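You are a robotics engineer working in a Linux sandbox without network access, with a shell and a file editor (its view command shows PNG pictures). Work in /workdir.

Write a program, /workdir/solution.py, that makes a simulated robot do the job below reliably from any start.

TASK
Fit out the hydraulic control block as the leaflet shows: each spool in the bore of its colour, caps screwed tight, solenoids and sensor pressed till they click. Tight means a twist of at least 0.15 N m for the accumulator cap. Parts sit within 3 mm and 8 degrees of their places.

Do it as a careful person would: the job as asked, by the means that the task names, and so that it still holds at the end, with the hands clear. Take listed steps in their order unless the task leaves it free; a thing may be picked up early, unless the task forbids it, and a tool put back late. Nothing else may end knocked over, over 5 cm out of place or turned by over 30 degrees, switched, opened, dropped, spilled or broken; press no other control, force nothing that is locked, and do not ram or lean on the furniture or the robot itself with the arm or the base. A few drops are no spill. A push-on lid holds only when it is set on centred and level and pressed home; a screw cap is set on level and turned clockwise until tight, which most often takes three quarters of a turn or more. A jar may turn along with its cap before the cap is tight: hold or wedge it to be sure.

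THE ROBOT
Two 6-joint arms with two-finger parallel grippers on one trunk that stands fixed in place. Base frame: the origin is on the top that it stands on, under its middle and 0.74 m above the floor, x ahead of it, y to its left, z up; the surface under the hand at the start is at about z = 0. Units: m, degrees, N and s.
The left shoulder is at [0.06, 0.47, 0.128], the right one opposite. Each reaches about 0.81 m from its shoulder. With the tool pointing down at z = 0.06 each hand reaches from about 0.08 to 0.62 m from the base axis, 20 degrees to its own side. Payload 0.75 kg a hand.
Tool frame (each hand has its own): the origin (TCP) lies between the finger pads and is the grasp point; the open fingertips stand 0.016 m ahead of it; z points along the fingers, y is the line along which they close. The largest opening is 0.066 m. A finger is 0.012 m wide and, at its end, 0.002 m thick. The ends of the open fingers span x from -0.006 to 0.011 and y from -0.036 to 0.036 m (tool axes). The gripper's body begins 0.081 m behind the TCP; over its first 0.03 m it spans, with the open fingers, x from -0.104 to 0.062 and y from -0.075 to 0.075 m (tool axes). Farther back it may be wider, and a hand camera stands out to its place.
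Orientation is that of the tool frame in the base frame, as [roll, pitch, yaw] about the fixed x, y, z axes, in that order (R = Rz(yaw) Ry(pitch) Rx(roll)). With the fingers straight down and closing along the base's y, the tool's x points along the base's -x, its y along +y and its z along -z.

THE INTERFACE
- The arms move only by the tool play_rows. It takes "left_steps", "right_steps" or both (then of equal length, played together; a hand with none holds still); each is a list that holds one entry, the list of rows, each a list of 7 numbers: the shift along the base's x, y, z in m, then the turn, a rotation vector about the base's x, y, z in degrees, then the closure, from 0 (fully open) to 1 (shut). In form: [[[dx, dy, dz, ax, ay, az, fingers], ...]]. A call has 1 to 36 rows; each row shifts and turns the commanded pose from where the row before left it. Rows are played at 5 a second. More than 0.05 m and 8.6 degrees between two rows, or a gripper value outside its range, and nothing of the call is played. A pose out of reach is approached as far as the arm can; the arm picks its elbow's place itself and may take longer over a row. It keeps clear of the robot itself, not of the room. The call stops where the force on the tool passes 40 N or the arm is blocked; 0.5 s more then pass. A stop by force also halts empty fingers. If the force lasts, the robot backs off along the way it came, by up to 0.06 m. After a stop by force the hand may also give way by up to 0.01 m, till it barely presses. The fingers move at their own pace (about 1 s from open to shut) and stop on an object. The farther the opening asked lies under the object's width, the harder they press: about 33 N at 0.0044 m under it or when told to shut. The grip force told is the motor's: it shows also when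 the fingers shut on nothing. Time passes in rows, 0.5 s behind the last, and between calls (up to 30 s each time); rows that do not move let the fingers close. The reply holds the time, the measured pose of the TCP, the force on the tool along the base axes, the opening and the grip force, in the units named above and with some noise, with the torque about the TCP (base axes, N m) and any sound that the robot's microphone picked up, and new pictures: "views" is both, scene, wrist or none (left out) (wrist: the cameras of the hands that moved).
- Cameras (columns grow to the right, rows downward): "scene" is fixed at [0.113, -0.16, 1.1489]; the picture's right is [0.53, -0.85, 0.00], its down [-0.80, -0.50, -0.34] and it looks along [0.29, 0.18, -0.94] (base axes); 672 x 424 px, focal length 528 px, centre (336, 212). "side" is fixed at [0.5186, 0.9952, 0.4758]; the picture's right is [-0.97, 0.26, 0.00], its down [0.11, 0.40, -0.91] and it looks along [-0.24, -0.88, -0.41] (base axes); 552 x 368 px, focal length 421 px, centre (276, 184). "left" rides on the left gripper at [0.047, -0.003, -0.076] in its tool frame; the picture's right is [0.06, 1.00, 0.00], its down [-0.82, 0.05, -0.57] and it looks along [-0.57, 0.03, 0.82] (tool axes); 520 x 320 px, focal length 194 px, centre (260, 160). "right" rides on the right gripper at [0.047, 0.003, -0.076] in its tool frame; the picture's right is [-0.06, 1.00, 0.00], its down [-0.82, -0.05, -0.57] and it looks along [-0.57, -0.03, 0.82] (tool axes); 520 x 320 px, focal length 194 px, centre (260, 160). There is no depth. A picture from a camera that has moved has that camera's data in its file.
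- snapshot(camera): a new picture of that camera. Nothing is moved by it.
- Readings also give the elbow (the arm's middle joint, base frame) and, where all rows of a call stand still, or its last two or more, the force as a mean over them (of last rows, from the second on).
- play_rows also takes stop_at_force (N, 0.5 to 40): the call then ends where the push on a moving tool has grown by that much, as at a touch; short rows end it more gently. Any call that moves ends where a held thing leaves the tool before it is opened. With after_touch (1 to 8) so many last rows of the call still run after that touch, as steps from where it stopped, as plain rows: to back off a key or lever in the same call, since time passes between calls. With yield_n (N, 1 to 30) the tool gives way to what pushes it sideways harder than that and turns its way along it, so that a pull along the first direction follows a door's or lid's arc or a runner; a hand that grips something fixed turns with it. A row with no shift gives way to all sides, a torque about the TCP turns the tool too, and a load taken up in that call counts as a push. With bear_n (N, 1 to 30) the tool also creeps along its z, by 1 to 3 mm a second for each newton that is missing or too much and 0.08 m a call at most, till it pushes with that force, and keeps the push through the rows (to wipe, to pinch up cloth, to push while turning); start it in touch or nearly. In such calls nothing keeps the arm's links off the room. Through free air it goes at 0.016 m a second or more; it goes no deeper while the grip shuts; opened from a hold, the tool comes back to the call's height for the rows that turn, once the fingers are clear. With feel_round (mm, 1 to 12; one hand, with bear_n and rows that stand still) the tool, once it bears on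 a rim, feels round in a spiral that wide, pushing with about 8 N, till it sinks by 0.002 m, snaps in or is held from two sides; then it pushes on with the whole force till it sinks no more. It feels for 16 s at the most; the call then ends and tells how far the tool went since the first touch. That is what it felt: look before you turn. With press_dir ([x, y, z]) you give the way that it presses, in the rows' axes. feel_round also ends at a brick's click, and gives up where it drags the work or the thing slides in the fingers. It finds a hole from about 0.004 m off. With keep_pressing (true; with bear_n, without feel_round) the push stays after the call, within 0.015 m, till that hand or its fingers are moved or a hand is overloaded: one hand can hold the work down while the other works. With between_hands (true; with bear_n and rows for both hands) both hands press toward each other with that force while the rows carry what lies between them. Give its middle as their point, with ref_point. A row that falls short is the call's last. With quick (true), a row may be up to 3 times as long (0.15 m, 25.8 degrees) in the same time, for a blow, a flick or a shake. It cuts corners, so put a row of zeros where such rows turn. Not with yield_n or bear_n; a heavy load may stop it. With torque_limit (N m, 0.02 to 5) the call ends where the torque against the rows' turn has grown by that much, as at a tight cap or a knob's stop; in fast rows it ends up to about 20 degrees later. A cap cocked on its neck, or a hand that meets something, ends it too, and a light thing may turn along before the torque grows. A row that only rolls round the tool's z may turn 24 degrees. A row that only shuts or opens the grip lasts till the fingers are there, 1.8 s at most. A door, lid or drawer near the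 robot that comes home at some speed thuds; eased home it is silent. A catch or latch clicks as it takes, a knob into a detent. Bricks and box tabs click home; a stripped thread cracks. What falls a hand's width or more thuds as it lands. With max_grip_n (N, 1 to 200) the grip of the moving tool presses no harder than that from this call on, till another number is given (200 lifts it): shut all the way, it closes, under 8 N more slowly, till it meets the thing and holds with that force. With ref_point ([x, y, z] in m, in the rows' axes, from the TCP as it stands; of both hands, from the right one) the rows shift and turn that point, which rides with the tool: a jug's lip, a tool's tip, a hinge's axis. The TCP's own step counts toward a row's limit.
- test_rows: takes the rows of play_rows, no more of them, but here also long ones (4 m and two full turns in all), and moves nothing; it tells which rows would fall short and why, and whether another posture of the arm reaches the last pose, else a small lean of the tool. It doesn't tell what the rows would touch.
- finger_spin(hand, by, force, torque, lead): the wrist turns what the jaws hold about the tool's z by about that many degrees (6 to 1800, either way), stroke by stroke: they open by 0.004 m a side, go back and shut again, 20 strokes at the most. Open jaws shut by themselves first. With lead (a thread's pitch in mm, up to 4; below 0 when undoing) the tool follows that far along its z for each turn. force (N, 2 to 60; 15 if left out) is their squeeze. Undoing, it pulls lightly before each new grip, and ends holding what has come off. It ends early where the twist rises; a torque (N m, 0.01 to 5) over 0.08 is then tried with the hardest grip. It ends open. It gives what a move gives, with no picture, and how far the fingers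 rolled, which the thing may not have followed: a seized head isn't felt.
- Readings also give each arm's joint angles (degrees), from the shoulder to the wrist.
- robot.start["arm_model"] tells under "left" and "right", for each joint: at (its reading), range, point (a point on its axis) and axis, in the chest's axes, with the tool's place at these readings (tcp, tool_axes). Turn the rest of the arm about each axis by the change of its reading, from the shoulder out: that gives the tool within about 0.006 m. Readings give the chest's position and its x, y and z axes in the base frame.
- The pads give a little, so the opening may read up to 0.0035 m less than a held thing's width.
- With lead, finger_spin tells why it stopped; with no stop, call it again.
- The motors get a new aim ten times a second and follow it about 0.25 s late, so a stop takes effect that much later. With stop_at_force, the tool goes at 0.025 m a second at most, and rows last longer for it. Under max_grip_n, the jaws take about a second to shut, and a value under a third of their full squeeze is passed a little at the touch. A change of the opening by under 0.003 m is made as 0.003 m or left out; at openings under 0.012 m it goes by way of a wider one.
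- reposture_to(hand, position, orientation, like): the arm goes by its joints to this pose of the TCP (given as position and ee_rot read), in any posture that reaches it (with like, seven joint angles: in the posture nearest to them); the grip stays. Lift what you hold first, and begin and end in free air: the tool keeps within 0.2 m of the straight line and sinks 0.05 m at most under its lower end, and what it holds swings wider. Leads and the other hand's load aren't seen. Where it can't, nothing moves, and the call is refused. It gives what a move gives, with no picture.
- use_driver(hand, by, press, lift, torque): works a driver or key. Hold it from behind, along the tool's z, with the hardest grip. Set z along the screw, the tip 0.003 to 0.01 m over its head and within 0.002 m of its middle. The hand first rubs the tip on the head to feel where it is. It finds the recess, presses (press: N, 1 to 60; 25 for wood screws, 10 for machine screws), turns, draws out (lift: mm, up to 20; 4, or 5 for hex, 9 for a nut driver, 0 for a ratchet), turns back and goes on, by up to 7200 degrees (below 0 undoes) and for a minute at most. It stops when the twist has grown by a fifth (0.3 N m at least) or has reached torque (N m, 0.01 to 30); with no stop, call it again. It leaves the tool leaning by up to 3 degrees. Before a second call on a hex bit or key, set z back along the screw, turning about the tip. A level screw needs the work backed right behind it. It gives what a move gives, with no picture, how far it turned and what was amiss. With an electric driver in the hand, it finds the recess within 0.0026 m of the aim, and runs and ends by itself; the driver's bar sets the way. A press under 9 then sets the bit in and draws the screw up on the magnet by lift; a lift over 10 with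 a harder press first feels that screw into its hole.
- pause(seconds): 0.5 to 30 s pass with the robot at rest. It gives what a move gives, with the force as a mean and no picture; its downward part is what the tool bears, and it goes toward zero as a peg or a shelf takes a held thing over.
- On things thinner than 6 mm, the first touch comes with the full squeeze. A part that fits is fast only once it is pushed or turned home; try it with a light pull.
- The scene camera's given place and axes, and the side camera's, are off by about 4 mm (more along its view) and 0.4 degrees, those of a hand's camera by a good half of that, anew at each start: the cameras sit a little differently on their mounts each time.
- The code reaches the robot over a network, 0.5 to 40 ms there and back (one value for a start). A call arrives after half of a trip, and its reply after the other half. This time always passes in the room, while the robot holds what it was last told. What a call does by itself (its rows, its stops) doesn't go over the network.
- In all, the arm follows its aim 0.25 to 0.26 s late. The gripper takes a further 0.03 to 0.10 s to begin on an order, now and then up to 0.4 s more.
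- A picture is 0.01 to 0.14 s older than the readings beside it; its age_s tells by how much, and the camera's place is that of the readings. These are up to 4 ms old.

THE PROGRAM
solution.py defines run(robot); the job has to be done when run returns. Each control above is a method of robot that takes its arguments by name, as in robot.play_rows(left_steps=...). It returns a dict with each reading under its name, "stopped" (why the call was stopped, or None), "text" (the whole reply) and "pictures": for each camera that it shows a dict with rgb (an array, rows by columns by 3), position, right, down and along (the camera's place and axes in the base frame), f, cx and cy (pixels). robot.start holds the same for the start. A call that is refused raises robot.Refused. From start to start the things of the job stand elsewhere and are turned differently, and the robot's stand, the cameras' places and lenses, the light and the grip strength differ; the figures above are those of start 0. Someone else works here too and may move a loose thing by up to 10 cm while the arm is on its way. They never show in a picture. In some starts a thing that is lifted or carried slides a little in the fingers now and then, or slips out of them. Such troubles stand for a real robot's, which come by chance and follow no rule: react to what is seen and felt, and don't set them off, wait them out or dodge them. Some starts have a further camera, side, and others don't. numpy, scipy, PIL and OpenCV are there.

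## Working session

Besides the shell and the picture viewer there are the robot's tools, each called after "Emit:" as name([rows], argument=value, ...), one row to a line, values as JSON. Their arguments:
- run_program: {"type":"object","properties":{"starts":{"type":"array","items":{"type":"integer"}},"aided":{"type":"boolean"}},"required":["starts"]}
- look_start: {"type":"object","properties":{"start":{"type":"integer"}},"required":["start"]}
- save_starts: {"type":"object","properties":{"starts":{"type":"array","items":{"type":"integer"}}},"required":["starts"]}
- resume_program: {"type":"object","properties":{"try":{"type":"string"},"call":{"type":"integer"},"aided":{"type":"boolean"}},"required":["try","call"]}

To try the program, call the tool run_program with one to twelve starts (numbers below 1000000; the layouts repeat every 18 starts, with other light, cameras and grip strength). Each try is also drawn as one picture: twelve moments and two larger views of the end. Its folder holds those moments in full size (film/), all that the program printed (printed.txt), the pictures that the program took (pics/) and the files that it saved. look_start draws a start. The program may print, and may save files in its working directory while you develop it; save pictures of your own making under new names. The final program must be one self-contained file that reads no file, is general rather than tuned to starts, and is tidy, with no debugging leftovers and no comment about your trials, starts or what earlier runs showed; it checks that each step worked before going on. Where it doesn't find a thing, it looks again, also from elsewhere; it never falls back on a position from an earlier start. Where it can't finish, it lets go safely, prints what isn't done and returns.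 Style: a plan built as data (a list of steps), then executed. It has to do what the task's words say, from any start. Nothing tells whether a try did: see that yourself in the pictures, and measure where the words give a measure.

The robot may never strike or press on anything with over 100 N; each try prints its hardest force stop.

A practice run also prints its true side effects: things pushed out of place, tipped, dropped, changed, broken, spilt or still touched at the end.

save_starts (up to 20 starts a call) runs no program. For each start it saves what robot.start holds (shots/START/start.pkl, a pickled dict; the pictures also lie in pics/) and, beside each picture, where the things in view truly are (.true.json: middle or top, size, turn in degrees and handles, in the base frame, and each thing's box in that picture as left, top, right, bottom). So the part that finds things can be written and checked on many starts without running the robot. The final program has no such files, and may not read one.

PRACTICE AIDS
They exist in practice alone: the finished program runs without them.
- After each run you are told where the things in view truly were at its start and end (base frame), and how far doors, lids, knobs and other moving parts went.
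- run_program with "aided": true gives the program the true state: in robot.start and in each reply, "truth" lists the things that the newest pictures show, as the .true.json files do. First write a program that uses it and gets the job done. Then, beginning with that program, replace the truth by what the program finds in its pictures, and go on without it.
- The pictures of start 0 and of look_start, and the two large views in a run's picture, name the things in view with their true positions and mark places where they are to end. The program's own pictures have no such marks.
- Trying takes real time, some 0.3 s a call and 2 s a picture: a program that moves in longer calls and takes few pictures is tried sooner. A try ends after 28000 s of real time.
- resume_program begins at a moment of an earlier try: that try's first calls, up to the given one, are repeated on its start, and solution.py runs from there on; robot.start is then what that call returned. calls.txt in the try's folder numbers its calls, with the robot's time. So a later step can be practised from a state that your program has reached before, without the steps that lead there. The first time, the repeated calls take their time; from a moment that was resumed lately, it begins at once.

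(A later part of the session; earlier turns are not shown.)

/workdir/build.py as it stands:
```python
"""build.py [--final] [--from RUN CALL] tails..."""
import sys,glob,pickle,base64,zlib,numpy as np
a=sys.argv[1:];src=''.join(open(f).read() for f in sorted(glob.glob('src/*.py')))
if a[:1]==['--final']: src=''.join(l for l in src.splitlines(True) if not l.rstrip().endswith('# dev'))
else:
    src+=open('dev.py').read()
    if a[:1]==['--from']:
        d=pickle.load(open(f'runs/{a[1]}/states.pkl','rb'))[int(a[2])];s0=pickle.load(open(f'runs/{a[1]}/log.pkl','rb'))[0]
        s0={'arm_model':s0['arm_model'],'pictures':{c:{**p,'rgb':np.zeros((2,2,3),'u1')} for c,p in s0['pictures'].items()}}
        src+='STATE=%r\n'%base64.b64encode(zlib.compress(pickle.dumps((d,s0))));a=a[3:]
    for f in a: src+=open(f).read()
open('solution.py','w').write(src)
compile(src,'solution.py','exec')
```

```bash
cd /workdir; sed -n 920,1400p solution.py
```

```text
            np.log(total / float(BENCH_RGB.sum() + 30)))


def bench_colour(view):
    """The bench's colour in this picture, or None if little of it shows."""
    rows, columns = view.rgb.shape[:2]
    pixels = np.stack(np.meshgrid(np.arange(0, columns, 4), np.arange(0, rows, 4)), -1).reshape(-1, 2)
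    x, y, _ = view.on_plane(pixels, 0).T
    rgb = sample(view.rgb, pixels)[view.sees(pixels) & (np.abs(x - 0.3) < 0.35) & (np.abs(y) < 0.62)].astype(float)
    red, blue, light = shades(rgb)
    rgb = rgb[(red < -12) & (red > -80) & (np.abs(blue + 15) < 40) & (light > -0.8)]
    return np.median(rgb, 0) if len(rgb) >= 100 else None


def colour_cast(views):
    """The bench's colour as one camera shows it."""
    colours = [colour for colour in map(bench_colour, views) if colour is not None]
    return np.median(colours, 0) if colours else BENCH_RGB


def roughness(rgb):
    """How much fine detail each pixel has around it, such as the turns of a spring."""
    grey = cv2.cvtColor(rgb, cv2.COLOR_RGB2GRAY)
    smooth = cv2.medianBlur(grey, 5)
    return cv2.GaussianBlur(cv2.absdiff(grey, smooth) / (smooth + np.float32(30)), (0, 0), 1.2)


def label_pixels(view, cast):
    """Gives each pixel of the view one of the LABELS."""
    own = bench_colour(view)
    level = BENCH_RGB.sum() / (cast if own is None else own).sum()
    balance = np.float32(BENCH_RGB / cast * cast.sum() / BENCH_RGB.sum())
    rgb = cv2.GaussianBlur(view.rgb.astype(np.float32), (0, 0), 0.6)
    unclipped = np.clip((252 - rgb.max(-1, keepdims=True)) / 17, 0, 1)
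    red, blue, light = shades(rgb * (1 + (balance - 1) * unclipped) * np.float32(level))
    free = np.ones(light.shape, bool) if view.free is None else view.free
    neutral = 0.6 * (red + 31) + 0.8 * (blue + 13)
    benchlike = (free & (np.hypot(red + 31, blue + 13) < 14)).astype(np.float32)
    around = cv2.blur(light * benchlike, (31, 31)) / (cv2.blur(benchlike, (31, 31)) + 0.01)
    labels = np.full(light.shape, BENCH, np.uint8)
    labels[(neutral > 16) | (np.abs(light - around) > 0.27) | (light > 0.55)] = GREY
    labels[(labels == GREY) & (light > 0.35)] = WHITE
    labels[(labels == GREY) & (light - around < -0.4)] = BLACK
    labels[(red > -14) & (blue < -17) & (light > -0.5)] = TRAY
    labels[roughness(view.rgb) > np.where(labels <= TRAY, 0.06, 0.04)] = ROUGH
    tint, hue = np.hypot(red + 12, blue + 12), np.degrees(np.arctan2(blue, red))
    for name, (low, high, least) in HUES.items():
        labels[(tint > least) & ((hue - low) % 360 < high - low)] = LABELS.index(name)
    view.labels = labels * free
    return view

# ---------------------------------------------------------------- the furniture

TRAY_HALF = np.array([87, 115]) * MM
TRAY_TOPS = {1: 12 * MM, -1: 17 * MM}  # to the left and to the right of the block


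def plane_grid(xs, ys, height):
    return np.stack([*np.meshgrid(xs, ys, indexing="ij"), np.full((len(xs), len(ys)), height)], -1)


def label_votes(views, points):
    """For each point of a grid, how strongly the views show each label there. Near views count more."""
    votes = np.zeros((points[..., 0].size, len(LABELS)), np.float32)
    for view in views:
        labels = sample(view.labels, view.project(points), cv2.INTER_NEAREST, cv2.BORDER_CONSTANT)
        votes[np.arange(len(votes)), labels.ravel()] += 0.25 ** 2 / ((points - view.position) ** 2).sum(-1).ravel()
    votes[:, HIDDEN] = 0.02
    return votes.reshape(*points.shape[:-1], -1)


def patches(mask, width, points):
    """The grid points of each patch of the mask that is at least so many cells wide, the largest first."""
    count, index = cv2.connectedComponents(cv2.morphologyEx(mask.astype(np.uint8), cv2.MORPH_OPEN, np.ones((width, width))))
    return sorted((points[index == i] for i in range(1, count)), key=len, reverse=True)


def leaflet_solid(x, y, yaw, width):
    """The leaflet, which leans back from the middle of its lower edge."""
    axes, half = rot_z(yaw) @ rot_y(30 * DEG), np.array([0.04, width / 2, 0.16])
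    return Solid(np.array([x, y, 0]) + axes @ (half * [1, 0, 1]), axes, half)


def find_trays(views, block):
    """The two trays, which lie square beside the block."""
    step, trays = 1.5 * MM, []
    for side, top in TRAY_TOPS.items():
        points = on_block(block, plane_grid(np.arange(-0.2, 0.2, step), side * np.arange(0.1, 0.52, step), top))
        votes = label_votes(views, points)
        share = (votes[..., TRAY] - votes[..., BENCH]) / votes.sum(-1)
        fit = cv2.blur(share, tuple(np.round(2 * TRAY_HALF[::-1] / step).astype(int) | 1))
        if fit.max() > 0.3:
            trays.append(Solid.standing(*points.reshape(-1, 3)[fit.argmax(), :2], block[2], TRAY_HALF, top))
    return trays


def find_backdrop(views, block):
    """The leaflet with the wall behind it, and the bins, as far as they show."""
    points = plane_grid(np.arange(0.1, 0.42, 3 * MM) + block[0], np.arange(-0.75, 0.75, 3 * MM), 0)
    votes = label_votes(views, points)
    votes[..., BENCH] *= 3
    labels, solids = votes.argmax(-1), []
    for patch in patches(labels > BLACK, 14, points):
        low, high = patch.min(0) - 0.01, patch.max(0) + 0.01
        solids.append(Solid.standing(*(low + high)[:2] / 2, 0, (high - low)[:2] / 2, 0.085))
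    paper = (labels > BENCH) & (labels <= BLACK) & (np.abs(points[..., 1] - block[1]) < 0.42) & (points[..., 0] < block[0] + 0.35)
    for patch in patches(paper, 14, points)[:1]:
        ys = np.unique(patch[:, 1])
        front = np.array([patch[patch[:, 1] == y, 0].min() for y in ys])
        half = len(ys) // 2
        slope = np.median((front[-half:] - front[:half]) / (ys[-half:] - ys[:half]))
        x = np.median(front - slope * (ys - ys.mean()))
        solids += [leaflet_solid(x - 2 * MM, ys.mean(), -np.arctan(slope), np.ptp(ys) + 0.02),
                   Solid.standing(x + 0.3, 0, 0, (0.1, 1), 0.6)]
    return solids


def block_solids(block):
    """The block, the clamps and the plate of its fixture."""
    return [Solid.standing(*block, BLOCK_HALF, BLOCK_TOP), Solid.standing(*block, BLOCK_HALF + 11 * MM, 28 * MM),
            Solid.standing(*block, BLOCK_HALF + (15 * MM, 17 * MM), 10 * MM)]


def robot_solids(shoulders):
    """The trunk and the feet of the arms."""
    solids = [Solid.standing(0, 0, 0, (0.05, 0.05), 0.05, 0.05), Solid.standing(0, 0, 0, (0.03, 0.03), 1.0, 0.03)]
    for x, y, _ in shoulders:
        solids += [Solid.standing(x, y, 0, (0.112, 0.112), 0.02, 0.1), Solid.standing(x, y, 0, (0.07, 0.07), 0.16, 0.07)]
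    return solids

# ---------------------------------------------------------------- finding parts

# How much each label speaks for a surface of a colour.
MATCH = {
    "red": dict(red=1, orange=0.3, grey=0.2, rough=0.2, black=0.3),
    "orange": dict(orange=1, red=0.3, gold=0.3, grey=0.3, rough=0.4, black=0.6, bench=-0.6),
    "gold": dict(gold=1, orange=0.5, white=0.3, grey=0.3, rough=0.2, black=0.3),
    "green": dict(green=1, teal=0.2, grey=0.2, rough=0.2, black=0.3),
    "teal": dict(teal=1, green=0.2, grey=0.2, rough=0.2, black=0.3),
    "blue": dict(blue=1, grey=0.2, rough=0.2, black=0.3),
    "wire": dict(white=0, grey=0.4, rough=1, black=0.7, bench=-0.4),
    "steel": dict(white=0.3, grey=0.8, rough=0.8, black=0.9, bench=-0.2),
    "bright": dict(white=1, grey=0.8, rough=0.4),
    "mesh": dict(white=0.3, grey=0.7, rough=1, black=1, bench=-0.5),
    "white": dict(white=1, grey=0.9, rough=-0.2, black=-0.6),
    "grey": dict(white=0, grey=1, rough=0.5, black=0.9),
    "pale": dict(white=0.75, grey=1, rough=0.5, black=0.9),
    "black": dict(grey=0.6, rough=0.5, black=1, bench=-0.8),
    "glare": dict.fromkeys(LABELS[WHITE:], 0.8)}
MATCH = {colour: np.float32([row.get(label, {"hidden": 0, "bench": -1}.get(label, -0.3)) for label in LABELS])
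         for colour, row in MATCH.items()}


def hide_furniture(view, tall, trays, fitted=()):
    """Leaves labels only where loose parts can show; the trays count as bench."""
    labels, on_tray = view.labels, covered(view, [replace(tray, half=tray.half + 2 * MM) for tray in trays])
    labels[on_tray & (labels == WHITE)] = HIDDEN
    labels[on_tray & (labels == TRAY)] = BENCH
    labels[labels == TRAY] = GREY
    labels[covered(view, [replace(solid, half=solid.half + MM) for solid in tall])] = HIDDEN
    for part in fitted:
        hide_part(view, part)
    return view


def hide_all_but_top(view, block, fitted):
    """Leaves labels only for what lies on the block. That shows by its edges, as the top is smooth but for bores and rings."""
    for part in fitted:
        hide_part(view, part)
    rows, columns = view.labels.shape
    spots = view.on_plane(np.stack(np.meshgrid(np.arange(columns), np.arange(rows)), -1), BLOCK_TOP)
    local = (spots - [*block[:2], 0]) @ rot_z(block[2])
    top = (np.abs(local[..., :2]) < BLOCK_HALF - 2.5 * MM).all(-1) & (view.labels != HIDDEN)
    plain = top & (clearance(~view.free) > 4)
    for name, (*_, mouth) in LAYOUT.items():
        radius = np.linalg.norm(local - BORES[name], axis=-1)
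        plain &= (radius > mouth * MM + 0.5 * MM) & ((np.abs(radius - RING_RADIUS) > 2.5 * MM) | (name not in COLOURS))
    plain = clearance(~plain) > 2.5
    image = cv2.GaussianBlur(np.log(view.rgb.astype(np.float32) + 25), (0, 0), 0.8)
    slope = np.hypot(*np.gradient(image, axis=(0, 1))).max(-1)
    edges = plain & (slope > max(0.035, 4.5 * np.median(np.r_[slope[plain], 0])))
    edges &= cv2.blur(edges.astype(np.float32), (7, 7)) > 0.2
    reach = 20 * MM * view.f / np.maximum((spots - view.position) @ view.axes[:, 2], 0.05)
    thing = clearance(clearance(edges) > reach) > reach
    thing = top & (clearance(clearance(~thing) > reach / 6) <= reach / 6)
    view.labels = np.where(thing, np.where(view.labels < WHITE, GREY, view.labels), plain * BENCH).astype(np.uint8)
    return view


class Template:
    """Points of a part and of a rim around it, with what the labels of some views count for there."""

    def __init__(self, part, views, fineness=11):
        self.part, self.probes, kind = part, [], part.kind
        step = np.sqrt(2 * kind.radius * kind.length) / fineness
        count = int((np.hypot(kind.length / 2, kind.radius) + 5 * MM) / step)
        square = plane_grid(*[np.arange(-count, count + 1) * step] * 2, 0).reshape(-1, 3) @ rot_z(0.5)
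        sides = np.array([MATCH[section[2]] for section in kind.sections])
        ends = sides if kind.ends is None else np.array([MATCH[kind.ends]] * len(sides))
        if abs(part.axis[2]) < 0.5:
            sides, ends = np.maximum(sides, ends), sides
        around = -np.maximum(np.maximum(sides, ends).max(0), 0) ** 2
        shares = np.array([min(1, 0.2 / np.linalg.norm(part.centre - view.position)) ** 2 for view in views])
        for view, share in zip(views, shares / shares.sum()):
            sight = part.centre - view.position
            rays = sight + square @ frame_about(unit(sight)).T
            far, section, on_end = part.cast(view.position, rays)
            inner, outer = (part.cast(view.position, rays, swell)[0] for swell in (1 * MM, 4 * MM))
            face, rim = np.isfinite(far), np.isfinite(outer) & ~np.isfinite(inner)
            points = np.vstack([rays[face] * far[face, None], rays[rim] * (outer[rim, None] + 4 * MM / np.linalg.norm(sight))])
            worth = np.vstack([np.where(on_end[face, None], ends[section[face]], sides[section[face]]),
                               np.tile(around * 0.7 * face.sum() / max(rim.sum(), 1), (rim.sum(), 1))])
            self.probes.append((view, points - sight, worth, face.sum(), share * (step / MM) ** 2))
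        self.area = sum(faces * weight for *_, faces, weight in self.probes)

    def scores(self, shifts, turns=None):
        """For each shift, with its turn about the middle: the area that fits, and the area that isn't hidden."""
        fitting, showing = 0.0, 0.0
        for view, points, worth, faces, weight in self.probes:
            points = points if turns is None else points @ turns.transpose(0, 2, 1)
            pixels = view.project(points + (self.part.centre + shifts)[:, None])
            labels = sample(view.labels, pixels, cv2.INTER_NEAREST, cv2.BORDER_CONSTANT)
            fitting += weight * worth[np.arange(len(worth)), labels].sum(1)
            showing += weight * (labels[:, :faces] != HIDDEN).sum(1)
        return fitting, showing

    def score(self):
        fitting, showing = self.scores(np.zeros((1, 3)))
        return fitting[0], fitting[0] / (showing[0] + 0.1 * self.area)

    def worth(self, shifts, turns):
        return 60 * self.scores(shifts, turns)[0] / self.area


def still_there(part, view):
    """Whether a view shows the part at its place. Its ends may glare in any colour."""
    return max(Template(replace(part, kind=replace(part.kind, ends=ends)), [view]).score()[1] for ends in (None, "glare")) > 0.2


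def clear_round(mouth, view):
    """Whether a view of the block's top shows nothing lying round a bore."""
    spots = plane_grid(*(np.arange(-0.03, 0.03, MM) + middle for middle in mouth[:2]), BLOCK_TOP)
    return (sample(view.labels, view.project(spots), cv2.INTER_NEAREST, cv2.BORDER_CONSTANT) > BENCH).sum() < 100


def refine(part, model, views, doubt, shift, turn):
    """The pose near the part's own at which its model fits the views best. `doubt` prices unlikely centres and axes."""
    rng = np.random.default_rng(0)
    spread = np.diag(np.array([shift, shift, shift, turn, turn, turn]) ** 2)
    for number in range(9):
        if number % 3 == 0:
            template, mean = model(part, views), np.zeros(6)
        tries = rng.multivariate_normal(mean, spread, 160, method="eigh")
        turns = Rotation.from_rotvec(np.cross(template.part.axis, tries[:, 3:])).as_matrix()
        value = template.worth(tries[:, :3], turns) - doubt(template.part.centre + tries[:, :3], turns @ template.part.axis)
        best = tries[np.argsort(-value)[:24]]
        spread = 0.7 * (best - mean).T @ (best - mean) / len(best) + 0.2 * spread
        mean = best.mean(0)
        part = Part(part.kind, template.part.centre + mean[:3],
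                    from_rotvec(np.cross(template.part.axis, mean[3:])) @ template.part.axis)
    return part


def surprise(miss, usual):
    """The price of a miss, which grows only slowly once it is far more than usual."""
    return 1.5 * np.log1p((miss / usual) ** 2)


def beside(part, ledge):
    """How far beside a ledge the middle of a part is, as a share of the part's own reach."""
    return ledge.distance(part.centre * [1, 1, 0]) / np.hypot(part.kind.length / 2, part.kind.radius)


def resting_doubt(part, ledges):
    """Parts touch the ground and stand or lie flat, unless a ledge bears them or they are partly in a bore."""
    ground, tops = ground_under(part.centre), [2 * ledge.half[2] for ledge in ledges if beside(part, ledge) < 1]
    low, high = (-0.7 * part.kind.length, 0) if ground else (0, max(tops, default=0))

    def doubt(centres, axes):
        gap, rise = centres[:, 2] - part.depth(axes[:, 2]) - ground, np.arcsin(np.clip(np.abs(axes[:, 2]), 0, 1))
        slant = np.minimum(rise, np.pi / 2 - rise)
        if ground or tops:
            return surprise(gap, 2 * MM) + 0.5 * surprise(slant, 4 * DEG) + ((gap - gap.clip(low, high)) / MM) ** 2
        return (gap / (1.5 * MM)) ** 2 + (slant / (3 * DEG)) ** 2

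    return doubt


def best_views(views, point, most=5):
    """The nearest views that show a point, from unlike directions."""
    star = point + np.vstack([np.zeros(3), np.eye(3), -np.eye(3)]) * 8 * MM
    shown = {view: (sample(view.labels, view.project(star), cv2.INTER_NEAREST, cv2.BORDER_CONSTANT) != HIDDEN).mean()
             for view in views}
    chosen = []
    for view in sorted((v for v in views if shown[v] > 0.4), key=lambda v: np.linalg.norm(v.position - point) / shown[v]):
        if all(unit(view.position - point) @ unit(other.position - point) < np.cos(10 * DEG) for other in chosen):
            chosen.append(view)
    return chosen[:most]


def sightings(views, low, high, ground):
    """The points just over the ground where the views agree that a small thing is, with the labels that show there."""
    points = plane_grid(*(np.arange(a - 0.05, b + 0.05, 2 * MM) for a, b in zip(low, high)), ground + 10 * MM)
    votes = cv2.GaussianBlur(label_votes(views, points), (0, 0), 1.5)
    share = votes[..., WHITE:].sum(-1) / (votes.sum(-1) + 0.1)
    fullness = cv2.GaussianBlur(share, (0, 0), 2)
    no_bench = cv2.morphologyEx(np.uint8(votes[..., BENCH] < 0.4 * votes.sum(-1)), cv2.MORPH_OPEN, np.ones((35, 35)))
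    peaks = (share > 0.45) & (fullness == cv2.dilate(fullness, np.ones((9, 9)))) & ((no_bench == 0) | (ground > 0))
    peaks &= ((points[..., :2] > low) & (points[..., :2] < high)).all(-1)
    return list(zip(points[peaks], cv2.blur(votes, (7, 7))[peaks]))


def guesses(kind, point, views, ledges):
    """The best fits of a kind near a point, standing and lying."""
    span = np.linspace(-1, 1, 9) * max(9 * MM, 0.35 * kind.length)
    shifts = plane_grid(span, span, 0).reshape(-1, 3)

    def placed(axis):
        part = Part.resting(kind, *point[:2], axis, ground_under(point))
        fitting, showing = Template(part, views, 7).scores(shifts)
        best = fitting.argmax()
        return fitting[best], fitting[best] / (showing[best] + 1), replace(part, centre=part.centre + shifts[best])

    fits = [max(map(placed, axes), key=lambda fit: fit[0]) for axes in kind.resting_axes]
    return [refine(part, Template, views, resting_doubt(part, ledges), 2 * MM, 8 * DEG)
            for fitting, share, part in fits if share > 0.15 and fitting > 0.75 * max(fit[0] for fit in fits)]


def likelihood(part):
    """Parts that can stand mostly stand upright."""
    return 1.15 if part.axis[2] > 0.95 and not part.kind.lies else 1.0


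def hide_part(view, part):
    view.labels[covered(view, [replace(solid, half=solid.half + MM) for solid in part.solids()])] = HIDDEN


def find_parts(views, low, high, ground, ledges, kinds):
    """The loose parts between two corners of the bench or of the block's top, each with the share of it that fits.

    Rival fits at one place are weighed by their colours and by their edges."""
    views = [replace(view, labels=view.labels.copy()) for view in views]
    weights = {}
    for point, votes in sightings(views, low, high, ground):
        near = best_views(views, point)
        for kind in kinds if near else ():
            if np.max([MATCH[colour] for colour in kind.colours], 0)[WHITE:] @ votes[WHITE:] > 0.4 * votes[WHITE:].sum():
                for part in guesses(kind, point, near, ledges):
                    weights[Template(part, near)] = likelihood(part) * edge_fit(part, near, 2 * MM)[0]
    found = []
    while weights:
        scores = {template: template.score() for template in weights}
        best = max(weights, key=lambda template: weights[template] * scores[template][0] * max(scores[template][1], 0))
        del weights[best]
        if scores[best][1] > 0.25:
            part = which_way(best.part, best_views(views, best.part.centre), ledges)
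            found.append((part, scores[best][1]))
            for view in views:
                hide_part(view, part)
            weights = {template: weight for template, weight in weights.items() if not part.meets(template.part)}
    return found


def edge_points(part, eye):
    """Points on the edges of a part that show from a place, with the edges' directions there."""
    points, tangents, frame = [], [], frame_about(part.axis)
    sight = (eye - part.centre) @ frame
    for low, high, radius in zip(part.kind.steps, part.kind.steps[1:], part.kind.radii):
        ring = np.array([heading(a) for a in np.arange(0, 2 * np.pi, 1.2 * MM / radius)])
        for height in (low, high):
            points.append(radius * ring + height * UP)
            tangents.append(np.cross(UP, ring))
        grazing = np.arccos(min(radius / np.hypot(*sight[:2]), 1))
        for side in (-1, 1) if grazing else ():
            heights = np.arange(low + 0.6 * MM, high, 1.2 * MM)[:, None]
            points.append(radius * heading(np.arctan2(sight[1], sight[0]) + side * grazing) + heights * UP)
            tangents.append(np.tile(UP, (len(heights), 1)))
    points, tangents = part.centre + np.vstack(points) @ frame.T, np.vstack(tangents) @ frame.T
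    shows = part.cast(eye, points - eye, -0.1 * MM)[0] > 0.995
    return points[shows], tangents[shows]


class Edges:
    """The edges of a part in some views, with how sharply the pictures change across them nearby."""
    OFFSETS = np.arange(-14, 14.01, 0.25)

    def __init__(self, part, views):
        self.part, self.probes = part, []
        for view in views:
            points, tangents = edge_points(part, view.position)
            pixels = view.project(points)
            along = view.project(points + MM * tangents) - pixels
            along /= np.linalg.norm(along, axis=1, keepdims=True) + 1e-9
            normals = along[:, ::-1] * [1, -1]
            lines = pixels[:, None] + self.OFFSETS[:, None] * normals[:, None]
            image = cv2.GaussianBlur(np.log(view.rgb.astype(np.float32) + 25), (0, 0), 0.6)
            change = sum(sample(image, lines + side * along[:, None] + step * normals[:, None]) * step
                         for side in (-1, 0, 1) for step in (-0.6, 0.6))
            sharp = np.linalg.norm(change, axis=-1).astype(np.float32)
            sharp = (sharp / (cv2.dilate(sharp, np.ones((1, 17))) + 0.15)) ** 2
            self.probes.append((view, points - part.centre, pixels, normals, np.where(view.sees(lines), sharp, 0.3)))

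    def worth(self, shifts, turns):
        """For each shift, with its turn about the middle, how well the edges fit, up to 100."""
        total = 0.0
        for view, points, pixels, normals, sharp in self.probes:
            moved = view.project(points @ turns.transpose(0, 2, 1) + (self.part.centre + shifts)[:, None])
            columns = (((moved - pixels) * normals).sum(-1) - self.OFFSETS[0]) / 0.25
            total += sample(sharp, np.stack([columns, np.broadcast_to(np.arange(len(points)), columns.shape)], -1)).mean(1)
        return 100 * total / len(self.probes)


def edge_fit(part, views, across=0.0, heights=(0.0,)):
    """How well a part's edges fit at best, within so far across and at these heights over its place, and that place."""
    span = np.linspace(-across, across, 2 * int(across / MM) + 1)
    shifts = np.vstack([plane_grid(span, span, height).reshape(-1, 3) for height in heights])
    fit = Edges(part, views).worth(shifts, np.tile(np.eye(3), (len(shifts), 1, 1)))
    return fit.max(), replace(part, centre=part.centre + shifts[fit.argmax()])


def settle(part, views):
    """The pose that the edges show of a part on the block, however it lies near the given place, and how well they fit."""
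    starts = (Part.resting(part.kind, *part.centre[:2], axis, BLOCK_TOP) for axes in part.kind.resting_axes for axis in axes)
    fits = sorted((edge_fit(start, views, 8 * MM, np.array([0, -3, -7]) * MM) for start in starts), key=lambda fit: -fit[0])
    doubt = resting_doubt(part, [])
    fits = [edge_fit(refine(start, Edges, views, doubt, MM, turn), views) for _, start in fits[:3] for turn in (3 * DEG, 12 * DEG)]
    return max(fits, key=lambda fit: fit[0] - doubt(fit[1].centre[None], fit[1].axis[None])[0])[::-1]


def polish(part, views, ledges):
    """The pose of a resting part made exact by its edges."""
    resting = resting_doubt(part, ledges)

    def doubt(centres, axes):
        return (resting(centres, axes) + (np.linalg.norm(centres - part.centre, axis=1) / (1.5 * MM)) ** 2
                + (np.linalg.norm(axes - part.axis, axis=1) / (5 * DEG)) ** 2)

    return refine(part, Edges, views, doubt, MM, 2.5 * DEG)


def which_way(part, views, ledges):
    """The part as it is, turned end for end or leaning on a ledge, whichever its colours and edges speak for."""
    ways = [part]
    if views and not part.kind.reversible:
        ways.append(refine(replace(part, axis=-part.axis), Template, views, resting_doubt(part, ledges), 3 * MM, 4 * DEG))
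    if views and part.axis[2] > 0.9 and any(0.3 < beside(part, ledge) < 1 for ledge in ledges):
        slants = (Part.resting(part.kind, *part.centre[:2], unit(UP + 0.45 * heading(a))) for a in np.arange(0, 360, 30) * DEG)
        ways.append(max((edge_fit(slant, views, 4 * MM) for slant in slants), key=lambda fit: fit[0])[1])
    if len(ways) == 1:
        return part
    return max((polish(way, views, ledges) for way in ways),
               key=lambda way: Template(way, views).score()[1] * edge_fit(way, views)[0] * likelihood(way))


def measure_held(held, view, camera):
    """A held part's pose in the tool frame, where the camera has this place.

    The picture tells little of its distance, so that stays as it was unless the part has plainly slid."""
    view, sight = replace(view, position=camera[0], axes=camera[1]), unit((held.centre - camera[0]) * [1, 0, 1])
    ways = np.array([np.cross([0, 1, 0], sight), [0, 1, 0], sight])
    spans = np.arange(-7, 7.1, 0.7) * MM, np.array([-0.5, 0, 0.5]) * MM, np.arange(-8, 8.1, 2) * MM, np.arange(-27, 28, 3) * DEG
    part = held
    for scale in (1, 0.3, 0.1):
        tries = np.stack(np.meshgrid(*spans), -1).reshape(-1, 4) * [scale, scale ** 0.5, scale, scale]
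        shifts, turns = tries[:, :3] @ ways, Rotation.from_rotvec(tries[:, 3:] * [0, 1, 0]).as_matrix()
        centres, axes, fit = part.centre + shifts, turns @ part.axis, Edges(part, [view]).worth(shifts, turns)
        across, _, along = np.abs((centres - held.centre) @ ways.T).T
        doubt = ((centres[:, 1] / (0.6 * MM)) ** 2 + 2 * surprise(across, 1.5 * MM) + (along / np.maximum(MM, 0.7 * across)) ** 2
                 + 2 * surprise(np.cross(held.axis, axes)[:, 1], 2 * DEG))
        best = np.argmax(fit - doubt)
        part = Part(held.kind, centres[best], axes[best])
    return part

# ---------------------------------------------------------------- ways to hold a part

LEANS = np.r_[0, np.outer([10, 20, 30, 38, 45, 52, 60, 75, 90, 110, 130, 145], [1, -1]).ravel()] * DEG
RESTING_PRICE, RETRY_PRICE = 4, 3
APPROACH = 30 * MM
# The room that the hand asks for, and the room with which it makes do where it may only brush past furniture.
ROOM, BRUSHING = 0.5 * MM, -2.5 * MM
```

```bash
cd /workdir; sed -n 1400,1812p solution.py; cat dev.py
```

```text
@dataclass
class Stance:
    """A tool pose that has a part, which sits in the hand as `held`, at some place."""
    arm: Arm
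    held: Part
    position: np.ndarray
    axes: np.ndarray
    gap: float
    cost: float

    @property
    def outward(self):
        """The way out of the zone round the arm's foot, or no way if the stance isn't in there."""
        inside = self.arm.radius(self.arm.kinematics.forward(self.arm.calibration.joints(self.position, self.axes))[0]) < FOOT_ZONE[0]
        return inside * unit((self.position - self.arm.kinematics.shoulder) * [1, 1, 0])

    def over(self, height):
        """The pose so far up the way out, which stays between the fingers."""
        way = UP + 0.6 * self.outward
        return self.position + height * unit(way - self.axes[:, 1] * (way @ self.axes[:, 1])), self.axes

    def posture(self, height):
        return self.arm.calibration.joints(*self.over(height))

    def admitted(self):
        tight = replace(self, position=self.position - 2 * MM * self.outward)
        return not self.outward.any() or self.arm.admits([tight.posture(APPROACH * share) for share in (1, 0.5, 0, 0.5, 1)])

    def resembles(self, other):
        return np.linalg.norm(self.position - other.position) < 0.03 and np.linalg.norm(self.axes - other.axes) < 0.3


def cheapest(options):
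    return min(filter(None, options), key=lambda option: option.cost, default=None)


def in_hand(kind, lean):
    """A part in the tool frame, taken so that the tool leans by this much when the part is upright.

    Fingers that come from its side reach beyond its axis, or they would squeeze it out."""
    axis = UP @ tool_axes(0, lean)
    beyond = min(4.5 * MM, 0.18 * kind.width) * axis[0] * np.cross([0, 1, 0], axis)
    return Part(kind, PAD + beyond + (kind.length / 2 - kind.grip) * axis, axis)


def free_length(held):
    """How far the foot of a held part stands out beyond the fingers."""
    return ((finger_points(held.kind.width, 1) - held.point(0)) @ held.axis).min()


def strain(q, axes):
    """The price of a posture: far out, near the wrist's dead point or twisted, the arm is soft and less exact."""
    _, _, elbow, twist, bend, roll = q / DEG
    return ((max(60 - elbow, 0) / 18) ** 2 + (max(35 - bend, 0) / 15) ** 2 + (max(bend - 105, 0) / 15) ** 2
            + (twist / 60) ** 2 + (roll / 200) ** 2 + (axes[2, 1] / 0.2) ** 2 + 1 + axes[2, 2])


def best_stance(arm, held, part, solids, lift=0.0, least=ROOM):
    """The cheapest stance that has the part at its place with at least so much room, judged `lift` higher, or None."""
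    options, frame, own = [], frame_about(part.axis), frame_about(held.axis)
    for turn in np.arange(0, 360, 10) * DEG:
        axes = frame @ rot_z(turn) @ own.T
        position = part.centre - axes @ held.centre
        if abs(axes[2, 1]) < 0.4 and axes[2, 2] < -0.45:
            q = arm.solve(position + UP * lift, axes, 0.11)
            if q is not None and arm.solve(position + UP * 0.04, axes, 0.11) is not None:
                options.append((strain(q, axes), q, position, axes))
    best = None
    for spare, price in ((13 * MM, 0), (8 * MM, 1.5)) if options else ():
        gap = held.span + spare
        shape = hand_shape(gap)
        for cost, q, position, axes in sorted(options, key=lambda option: option[0]):
            if best is not None and cost + price >= best.cost:
                break
            room = arm.room(q, shape, solids, 6 * MM)
            cramped = 6 * (1 - room / (6 * MM)) ** 2 + 2 * max(-room, 0) / MM
            stance = Stance(arm, held, position, axes, gap, cost + price + cramped)
            if room > least and (best is None or stance.cost < best.cost) and stance.admitted():
                best = stance
    return best


def takes(arms, part, solids, leans=LEANS, least=ROOM):
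    """The stances to take a part in: the best for each arm and lean that works."""
    ways = [part, replace(part, axis=-part.axis)] if part.kind.reversible else [part]
    options = (cheapest(best_stance(arm, in_hand(part.kind, lean), way, solids, least=least) for way in ways)
               for arm in arms for lean in leans)
    return list(filter(None, options))


def end_takes(arms, part, solids, least):
    """The stances that take a lying part by its ends, deeply or just by their upper halves, to get it out of a narrow place."""
    options = []
    for arm, side, (reach, price) in product(arms, (-1.0, 1.0), ((3.5 * MM, 2), (-1.5 * MM, 5))):
        take = best_stance(arm, Part(part.kind, PAD - reach * UP, np.array([0, side, 0])), part, solids, least=least)
        options += [replace(take, cost=take.cost + price)] if take else []
    return options


def entry_depth(held):
    """How deep a held part is put into its bore before the fingers let it go."""
    return min(free_length(held) - 1.5 * MM, held.kind.entry)


def entry_stance(arm, held, mouth, solids):
    """The best stance that has a held part entered into the bore with this mouth, or None.

    The hand camera judges the place of the foot best when it looks along the part."""
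    depth = entry_depth(held)
    if depth < min(3.5 * MM, held.kind.entry):
        return None
    stance = best_stance(arm, held, Part.entered(held.kind, mouth, depth), solids, 4 * MM)
    shallow = max(min(8.5 * MM, held.kind.entry) - depth, 0) / (1.5 * MM)
    sideways = np.cross(held.axis, unit(held.centre - arm.calibration.mount[0]))[1]
    far = max(arm.radius(mouth) - 0.48, 0) / 0.08
    return stance and replace(stance, cost=stance.cost + shallow ** 2 + 3 * sideways ** 2 + far ** 2)


@dataclass
class Move:
    """Take a part in this stance and enter it, or else rest it on the bench first for another grip."""
    part: Part
    take: Stance
    cost: float
    rest: Part = None


def resting_places(kind, arms, solids, near):
    """Places for a part on free patches of the bench, the roomiest and nearest first."""
    points = plane_grid(np.arange(0.06, 0.56, 0.02), np.arange(-0.5, 0.51, 0.02), 6 * MM).reshape(-1, 3)
    points = points[[min(arm.radius(point) for arm in arms) > FOOT_ZONE[0] + 0.04 for point in points]]
    room = np.min([solid.distance(points) for solid in solids], 0) - np.hypot(kind.radius, kind.length / 2 * kind.lies)
    order = np.argsort(np.linalg.norm(points - near, axis=1) - 5 * np.minimum(room, 0.045))
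    spots = []
    for point in points[order[room[order] > 0.012]]:
        if all(np.linalg.norm(point - spot) > 0.035 for spot in spots):
            spots.append(point)
    return spots


class Planner:
    """Finds how a part gets into one bore, if it can be by other stances than those tried before."""

    def __init__(self, arms, kind, mouth, solids, tried, least):
        self.arms, self.kind, self.mouth, self.solids, self.tried = arms, kind, mouth, solids, tried
        self.least, self.entries = least, {}

    def options(self, part):
        solids = self.solids(part)
        options = takes(self.arms, part, solids, least=self.least) + end_takes(self.arms, part, solids, self.least)
        return [replace(take, cost=take.cost + RETRY_PRICE * sum(map(take.resembles, self.tried))) for take in options]

    def entry_cost(self, take):
        key = take.arm.hand, take.held.axis.tobytes()
        if key not in self.entries:
            stance = entry_stance(take.arm, take.held, self.mouth, self.solids(None))
            self.entries[key] = np.inf if stance is None else stance.cost
        return self.entries[key]

    def direct(self, part, options):
        return cheapest(Move(part, take, take.cost + self.entry_cost(take)) for take in options if self.entry_cost(take) < np.inf)

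    def by_rest(self, part, options):
        solids, best = self.solids(part), None
        lying = self.kind.lies or part.axis[2] < -0.7 or all(take.held.endwise for take in options)
        leans = np.array([-45, -38, -52] if lying else [0, 10, 20]) * DEG
        axes = [heading(a) for a in np.arange(0, 360, 30) * DEG] if lying else [UP]
        options = sorted(options, key=lambda take: take.cost)
        for number, spot in enumerate(resting_places(self.kind, self.arms, solids, self.mouth * [0.8, 0.5, 0])[:60] if options else ()):
            for rest in (Part.resting(self.kind, *spot[:2], axis) for axis in axes):
                onward = self.direct(rest, takes(self.arms, rest, solids, leans))
                for take in options if onward else ():
                    cost = take.cost + onward.cost + RESTING_PRICE
                    if best is not None and cost >= best.cost:
                        break
                    put = best_stance(take.arm, take.held, rest, solids)
                    best = cheapest([best, put and Move(part, take, cost + put.cost, rest)])
            if best is not None and best.cost < options[0].cost + RESTING_PRICE + 1 + 0.2 * number:
                break
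        return best

    def plan(self, parts):
        """The cheapest move for any of these parts, or None."""
        options = {part: self.options(part) for part in parts}
        best = cheapest(self.direct(part, options[part]) for part in parts)
        for part in sorted((p for p in parts if options[p]), key=lambda p: cheapest(options[p]).cost):
            if best is None or (best.rest is None and best.cost > cheapest(options[part]).cost + RESTING_PRICE + 2):
                best = cheapest([best, self.by_rest(part, options[part])])
        return best

# ---------------------------------------------------------------- the work cell

BELIEVED = 0.38
# Ways to look at a point: the tool's tilt in degrees and the row of the picture that shows the point.
GLANCES = ((0, 70), (20, 70), (45, 70), (0, 130), (0, 190), (-20, 130))


def nearest_first(start, postures):
    left, tour = list(postures), [start]
    while left:
        tour.append(left.pop(int(np.argmin([np.abs(q - tour[-1]).max() for q in left]))))
    return tour[1:]


def block_tour(arm, block, solids, count, seed):
    """Postures, as unlike as can be, from which the hand camera sees the block."""
    rng = np.random.default_rng(seed)
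    shape, found = hand_shape(OPENING), []
    for _ in range(500):
        spot = on_block(block, [0.01, rng.uniform(-0.05, 0.05), BLOCK_TOP])
        azimuth, tilt, distance, row = rng.uniform([-np.pi, 0, 0.15, 60], [np.pi, 42 * DEG, 0.25, 100])
        q = arm.solve(*arm.aim(spot, azimuth, tilt, distance, row))
        if q is not None and arm.room(q, shape, solids) > 0.03:
            found.append(q)
    if len(found) <= count:
        return found
    scaled, chosen = found / np.std(found, 0), [0]
    while len(chosen) < count:
        chosen.append(np.linalg.norm(scaled[:, None] - scaled[chosen], axis=-1).min(1).argmax())
    return [found[i] for i in chosen]


def bench_tour(arm, solids, swing=0.0):
    """Postures from which the hand camera sees the arm's half of the bench."""
    shape, found = hand_shape(OPENING), []
    for radius, tilt in ((0.19, -12), (0.3, -3), (0.4, 5), (0.48, 20)):
        for waist in (-50, -20, 10, 40, 68):
            azimuth = (waist * DEG - swing) * arm.kinematics.signs[0]
            spot = arm.kinematics.shoulder * [1, 1, 0] + radius * heading(azimuth)
            options = (arm.solve(spot + UP * z, tool_axes(azimuth, tilt * DEG)) for z in (0.19, 0.24, 0.3))
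            q = next((q for q in options if q is not None and arm.room(q, shape, solids) > 0.025), None)
            if q is not None and abs(spot[1]) < 0.66:
                found.append(q)
    return found


def lookouts(arm, point, solids, clutter, count, distances):
    """Postures that show a point from close by and from unlike directions."""
    shape, options = hand_shape(OPENING), []
    for azimuth, (tilt, row), distance in product(np.arange(0, 360, 30) * DEG, GLANCES, distances):
        position, axes = arm.aim(point, azimuth, tilt * DEG, distance, row)
        q = arm.solve(position, axes)
        if q is not None:
            eye = arm.calibration.camera(position, axes)[0]
            options.append((q, eye, strain(q, axes) + distance / 0.03 + (-4 if ground_under(point) else 3) * unit(eye - point)[2]))
    if not options:
        return []
    postures, eyes, costs = map(np.array, zip(*options))
    sights = (eyes - point) / np.linalg.norm(eyes - point, axis=1, keepdims=True)
    costs += 20 * blocked(eyes, point + 0.03 * sights, solids)
    seen, chosen = [], []
    while len(chosen) < count and np.isfinite(costs).any():
        alike = sum(12 * np.clip((sights @ sight - 0.6) / 0.4, 0, 1) ** 2 for sight in seen)
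        best = np.argmin(costs + alike + np.abs(postures - ([arm.joints] + chosen)[-1]).max(1))
        costs[best] = np.inf
        if arm.room(postures[best], shape, solids + clutter) > 8 * MM:
            chosen.append(postures[best])
            seen.append(sights[best])
    return chosen


class Cell:
    """The robot and what it knows of the things around it. `sought` tells which kinds of parts may still lie about."""

    def __init__(self, robot, sought):
        self.link, self.sought = Link(robot), sought
        self.arms = [Arm(self.link, hand) for hand in HANDS]
        self.tall = robot_solids([arm.kinematics.shoulder for arm in self.arms])
        self.block, self.trays, self.casts = None, [], {}
        self.loose, self.fitted, self.close_ups = {}, {}, []
        self.margin, self.clutter = 25 * MM, [CLUTTER]

    def mouth(self, bore):
        return on_block(self.block, BORES[bore])

    def fit(self, kind, bore):
        """Notes a part that has gone into its bore, if it stays in sight."""
        if kind.seat:
            self.fitted[bore] = Part.entered(kind, self.mouth(bore), kind.seat)

    def believes(self, part):
        """Whether a loose part is more than a shadow or a hole, which have no vivid colour and fit poorly."""
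        return self.loose[part] > BELIEVED or any(colour in HUES for colour in part.kind.colours)

    def solids(self, without=None):
        parts = (part for part in (*self.loose, *self.fitted.values()) if part is not without)
        return self.tall + self.trays + [solid for part in parts for solid in part.solids()]

    def move(self, arm, q):
        shape, solids = hand_shape(arm.gap, arm.load), self.solids()
        way = arm.route(q, shape, solids, self.clutter, self.margin) or arm.route(q, shape, solids, self.clutter, self.margin / 2)
        if way is None:
            raise NoWay(f"there is no free way for the {arm.hand} arm")
        arm.follow(way)

    def park(self, arm):
        q = arm.kinematics.inverse(arm.kinematics.shoulder * [1, 0.96, 0] + [0.27, 0, 0.2], tool_axes(0))
        if np.abs(q - arm.joints).max() > 5 * DEG:
            self.move(arm, q)

    def travel(self, arm, q):
        """Takes one arm to a posture, with the other one out of the way."""
        for other in self.arms:
            if other is not arm:
                self.park(other)
        self.move(arm, q)

    def tour(self, arm, postures):
        """Pictures from those of the postures that the arm can get to."""
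        arm.grip(OPENING)
        views = []
        for q in nearest_first(arm.joints, postures):
            try:
                self.travel(arm, q)
            except NoWay:
                continue
            views.append(arm.look())
        return views

    def labelled(self, view, ground):
        label_pixels(view, self.casts[view.hand])
        if ground:
            return hide_all_but_top(view, self.block, self.fitted.values())
        return hide_furniture(view, self.tall, self.trays, self.fitted.values())

    def nearest_arm(self, point):
        return min(self.arms, key=lambda arm: arm.radius(point))

    def spot_block(self):
        """The block's rough pose, as most of the cameras agree on it."""
        views = [View.of(picture) for picture in self.link.robot.start["pictures"].values()]
        for arm in self.arms:
            self.park(arm)
        views += [View.of(self.link.call("snapshot", camera=camera)["pictures"][camera])
                  for camera in self.link.robot.start["pictures"] if camera not in HANDS]
        for arm in (None, *self.arms):
            if arm is not None:
                postures = (arm.solve(np.array([x, 0.3 * arm.kinematics.shoulder[1], 0.27]), tool_axes(0)) for x in (0.2, 0.35))
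                views += self.tour(arm, [q for q in postures if q is not None])
            poses = np.array([pose for pose in map(find_block, views) if pose is not None]).reshape(-1, 3)
            agree = (np.abs(poses[:, None] - poses) < [0.035, 0.035, 0.25]).all(-1)
            if agree.sum(1).max(initial=0) >= 2:
                return np.median(poses[agree[agree.sum(1).argmax()]], 0)
        raise Trouble("the block wasn't found")

    def prepare(self):
        """Finds the block, calibrates the arms on it and maps the bench."""
        robot, views = self.tall, []
        self.block = self.spot_block()
        for seed in range(3):
            self.tall = robot + block_solids(self.block) + [leaflet_solid(self.block[0] + 0.14, self.block[1], 0, 0.8)]
            for arm in self.arms:
                views += self.tour(arm, block_tour(arm, self.block, self.solids() + [CLUTTER], 12, seed))
            self.block, fixes, misses = calibrate({arm.hand: arm.calibration for arm in self.arms}, self.block, views)
            if all(sum(fix.view.hand == hand and miss < 5 for fix, miss in zip(fixes, misses)) >= 7 for hand in HANDS):
                break
        else:
            raise Trouble("the arms couldn't be calibrated on the block")
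        for arm in self.arms[::-1]:
            views += self.tour(arm, bench_tour(arm, self.solids() + [CLUTTER]))
        self.casts = {hand: colour_cast([view for view in views if view.hand == hand]) for hand in HANDS}
        for view in views:
            label_pixels(view, self.casts[view.hand])
        self.trays = find_trays(views, self.block)
        self.tall = robot + block_solids(self.block) + (find_backdrop(views, self.block) or self.tall[-1:])
        self.margin = 12 * MM
        self.update(views, *self.bench, 0.0, self.sought())

    @property
    def bench(self):
        """The corners of the area where parts are looked for."""
        return np.array([-0.05, -0.68]), np.array([self.block[0] + 0.33, 0.68])

    @property
    def ledges(self):
        """The low things that a part may lean on."""
        return self.trays + block_solids(self.block)[-1:]

    def update(self, views, low, high, ground, kinds):
        """Takes the loose parts between two corners, on the bench or on the block, from these views. Returns those found."""
        views = [self.labelled(view, ground) for view in views]
        for part in list(self.loose):
            inside = ground_under(part.centre) == ground and ((part.centre[:2] > low) & (part.centre[:2] < high)).all()
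            if inside and best_views(views, part.centre):
                del self.loose[part]
        for view, part in product(views, self.loose):
            hide_part(view, part)
        found = dict(find_parts(views, low - 0.01, high + 0.01, ground, self.ledges, kinds))
        if ground:
            fits = [settle(part, views) for part in list(found)[:3]]
            found = {part: 1.0 for part, fit in sorted(fits, key=lambda fit: -fit[1])[:1] if fit > 27}
        self.loose.update(found)
        return list(found)

    def inspect(self, arm, point, reach, count, kind):
        """Looks closely round a point of the bench for any parts, or of the block for one of a kind. Returns those found."""
        distances, ground = np.array([0.09, 0.12, 0.15]) + reach, ground_under(point)
        self.clutter = [CLUTTER, Solid.standing(*self.block, BLOCK_HALF, ground + CLUTTER_HEIGHT)]
        self.close_ups = self.tour(arm, lookouts(arm, point, self.solids(), self.clutter, count + (ground > 0), distances))
        self.clutter = [CLUTTER]
        kinds = [kind] if ground else self.sought()
        return self.update(self.close_ups, point[:2] - reach, point[:2] + reach, ground, kinds) if self.close_ups else []

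    def survey(self, swing):
        views = [view for arm in self.arms for view in self.tour(arm, bench_tour(arm, self.solids() + [CLUTTER], swing))]
        self.update(views, *self.bench, 0.0, self.sought())

# ---------------------------------------------------------------- the job

ACCUMULATORS = ("left accumulator", "right accumulator")
# The leaflet's steps: what is done, with which part, at which bore.

# ======== dev only
import pickle, base64, zlib, traceback
np.set_printoptions(precision=2,suppress=True,linewidth=200)
STATE=None;DEVPLAN=None;BUDGET=1700
class Rec:
    """wraps the robot and logs all calls"""
    def __init__(s,robot): s.r=robot; s.start=robot.start; s.Refused=robot.Refused; s.log=[]; s.states={}
    def __getattr__(s,n):
        def f(**k):
            if sum(l[0]!='test_rows' for l in s.log)>BUDGET: raise KeyError('budget')
            r=getattr(s.r,n)(**k)
            s.log.append((n,'',k,{**r,'pictures':{c:{a:b for a,b in p.items() if a!='rgb'} for c,p in r.get('pictures',{}).items()}}))
            ex={a:b for a,b in r.items() if not a.startswith(('left_','right_','chest','left joints','right joints')) and a not in('text','pictures','truth','time_s','camera','stops so far') and b}
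            if ex and n not in('snapshot','test_rows'): P('     !',n,str(ex)[:400])
            return r
        return f
    def save(s): pickle.dump((s.start,s.log),open('log.pkl','wb'));pickle.dump(s.states,open('states.pkl','wb'))
OUT=None;REC=None;T0=time.time()
def P(*a):
    global OUT
    OUT=OUT or open('out.txt','w');print('%4d'%len(REC.log),*a,file=OUT,flush=True)
def lean_of(h): return round(float(np.degrees(np.arctan2(-h.axis[0],-h.axis[2]))),1)
def last_truth(): return next((r.get('truth') for n,_,_,r in REC.log[::-1] if n=='snapshot'),None) or []
def truth_in_hand(arm,h):
    p,R=arm.pose;T=[t for t in last_truth() if h.kind.name in t['name']]
    if not T: return ''
    t=min(T,key=lambda t:np.linalg.norm(t['centre']-p));return 'true %s tilt %s (mine %.0f)'%((np.array(t['centre'])-p)@R*1e3,t.get('tilt'),np.degrees(np.arccos((R@h.axis)[2])))
def truth_near(arm,x):
    arm.look();return [(t['name'],((np.array(t['centre'])-x)*1e3).round(1).tolist(),t.get('tilt')) for t in last_truth() if 'centre' in t and np.hypot(*(t['centre']-x)[:2])<0.025]
def dump(job):
    c=job.cell;so=lambda s:(s.centre,s.axes,s.half,s.rounding);pa=lambda p:(p.kind.name,p.centre,p.axis)
    return dict(steps=list(job.steps),block=c.block,tall=[so(s) for s in c.tall],trays=[so(s) for s in c.trays],casts=c.casts,loose=[(pa(p),s) for p,s in c.loose.items()],
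      fitted={b:pa(p) for b,p in c.fitted.items()},arms=[(a.calibration.errors,a.calibration.mount,a.command,a.closure,dict(a.kinematics.__dict__)) for a in c.arms],cams=list(c.link.robot.start['pictures']))
def restore(job,d):
    c=job.cell;pa=lambda p:Part(KINDS[p[0]],*p[1:])
    job.steps=d['steps'];c.block=d['block'];c.tall=[Solid(*s) for s in d['tall']];c.trays=[Solid(*s) for s in d['trays']];c.casts=d['casts'];c.margin=12*MM
    c.loose={pa(p):s for p,s in d['loose']};c.fitted={b:pa(p) for b,p in d['fitted'].items()}
    for a,(e,m,cmd,cl,k) in zip(c.arms,d['arms']): a.kinematics.__dict__.update(k);a.calibration.set(e);a.calibration.mount=m;a.command=cmd;a.closure=cl
def checkpoint(job):
    REC.states[len(REC.log)]=dump(job);P('==',job.steps[0],'t%.0f real%.0f'%(job.cell.link.reply['time_s'],time.time()-T0));REC.save()
def run(robot):
    global REC
    REC=Rec(robot)
    if STATE:
        d,s0=pickle.loads(zlib.decompress(base64.b64decode(STATE)));REC.start={**s0,**{k:v for k,v in robot.start.items() if k not in('pictures','arm_model')}}
    try:
        job=Job(REC,DEVPLAN or PLAN)
        if STATE: restore(job,d);job.steps=list(DEVPLAN or job.steps)
        else: job.cell.prepare()
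        experiment(job)
    except Exception: P(traceback.format_exc()[-1200:]);print('EXC')
    finally: REC.save()
def experiment(job): job.work();job.finish();P('DONE real%.0f'%(time.time()-T0));print('DONE')
```

```bash
cd /workdir; for d in runs/026_start*; do echo "== $d doubted $(grep -c doubted $d/out.txt) enter $(grep -c '  enter' $d/out.txt)"; grep -E "^ *[0-9]+ +!" $d/out.txt | grep -v -E "snap|torque|twist" | cut -c1-220 | head; done; head -30 runs/026_start36/calls.txt; python3 build.py --final; awk 'length>120' solution.py | wc -l
```

```text
== runs/026_start36 doubted 7 enter 23
== runs/026_start37 doubted 4 enter 24
== runs/026_start41 doubted 3 enter 23
== runs/026_start43 doubted 10 enter 42
== runs/026_start44 doubted 8 enter 38
== runs/026_start45 doubted 6 enter 26
== runs/026_start46 doubted 3 enter 23
== runs/026_start47 doubted 5 enter 32
== runs/026_start49 doubted 6 enter 21
== runs/026_start50 doubted 1 enter 20
== runs/026_start51 doubted 9 enter 44
== runs/026_start52 doubted 4 enter 21
1 0.8 s reposture_to
2 4.9 s play_rows
3 5.6 s reposture_to
4 9.9 s play_rows
5 9.9 s snapshot
6 9.9 s snapshot
7 19.1 s play_rows
8 19.1 s snapshot
9 22.0 s play_rows
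10 22.0 s snapshot
11 25.0 s play_rows
12 25.0 s snapshot
13 27.7 s play_rows
14 27.7 s snapshot
15 30.7 s play_rows
16 30.7 s snapshot
17 33.6 s play_rows
18 33.6 s snapshot
19 39.0 s play_rows
20 39.0 s snapshot
21 45.0 s play_rows
22 45.0 s snapshot
23 49.7 s play_rows
24 49.7 s snapshot
25 53.1 s play_rows
26 53.1 s snapshot
27 56.6 s play_rows
28 56.6 s snapshot
29 61.5 s play_rows
30 61.5 s snapshot
43
```

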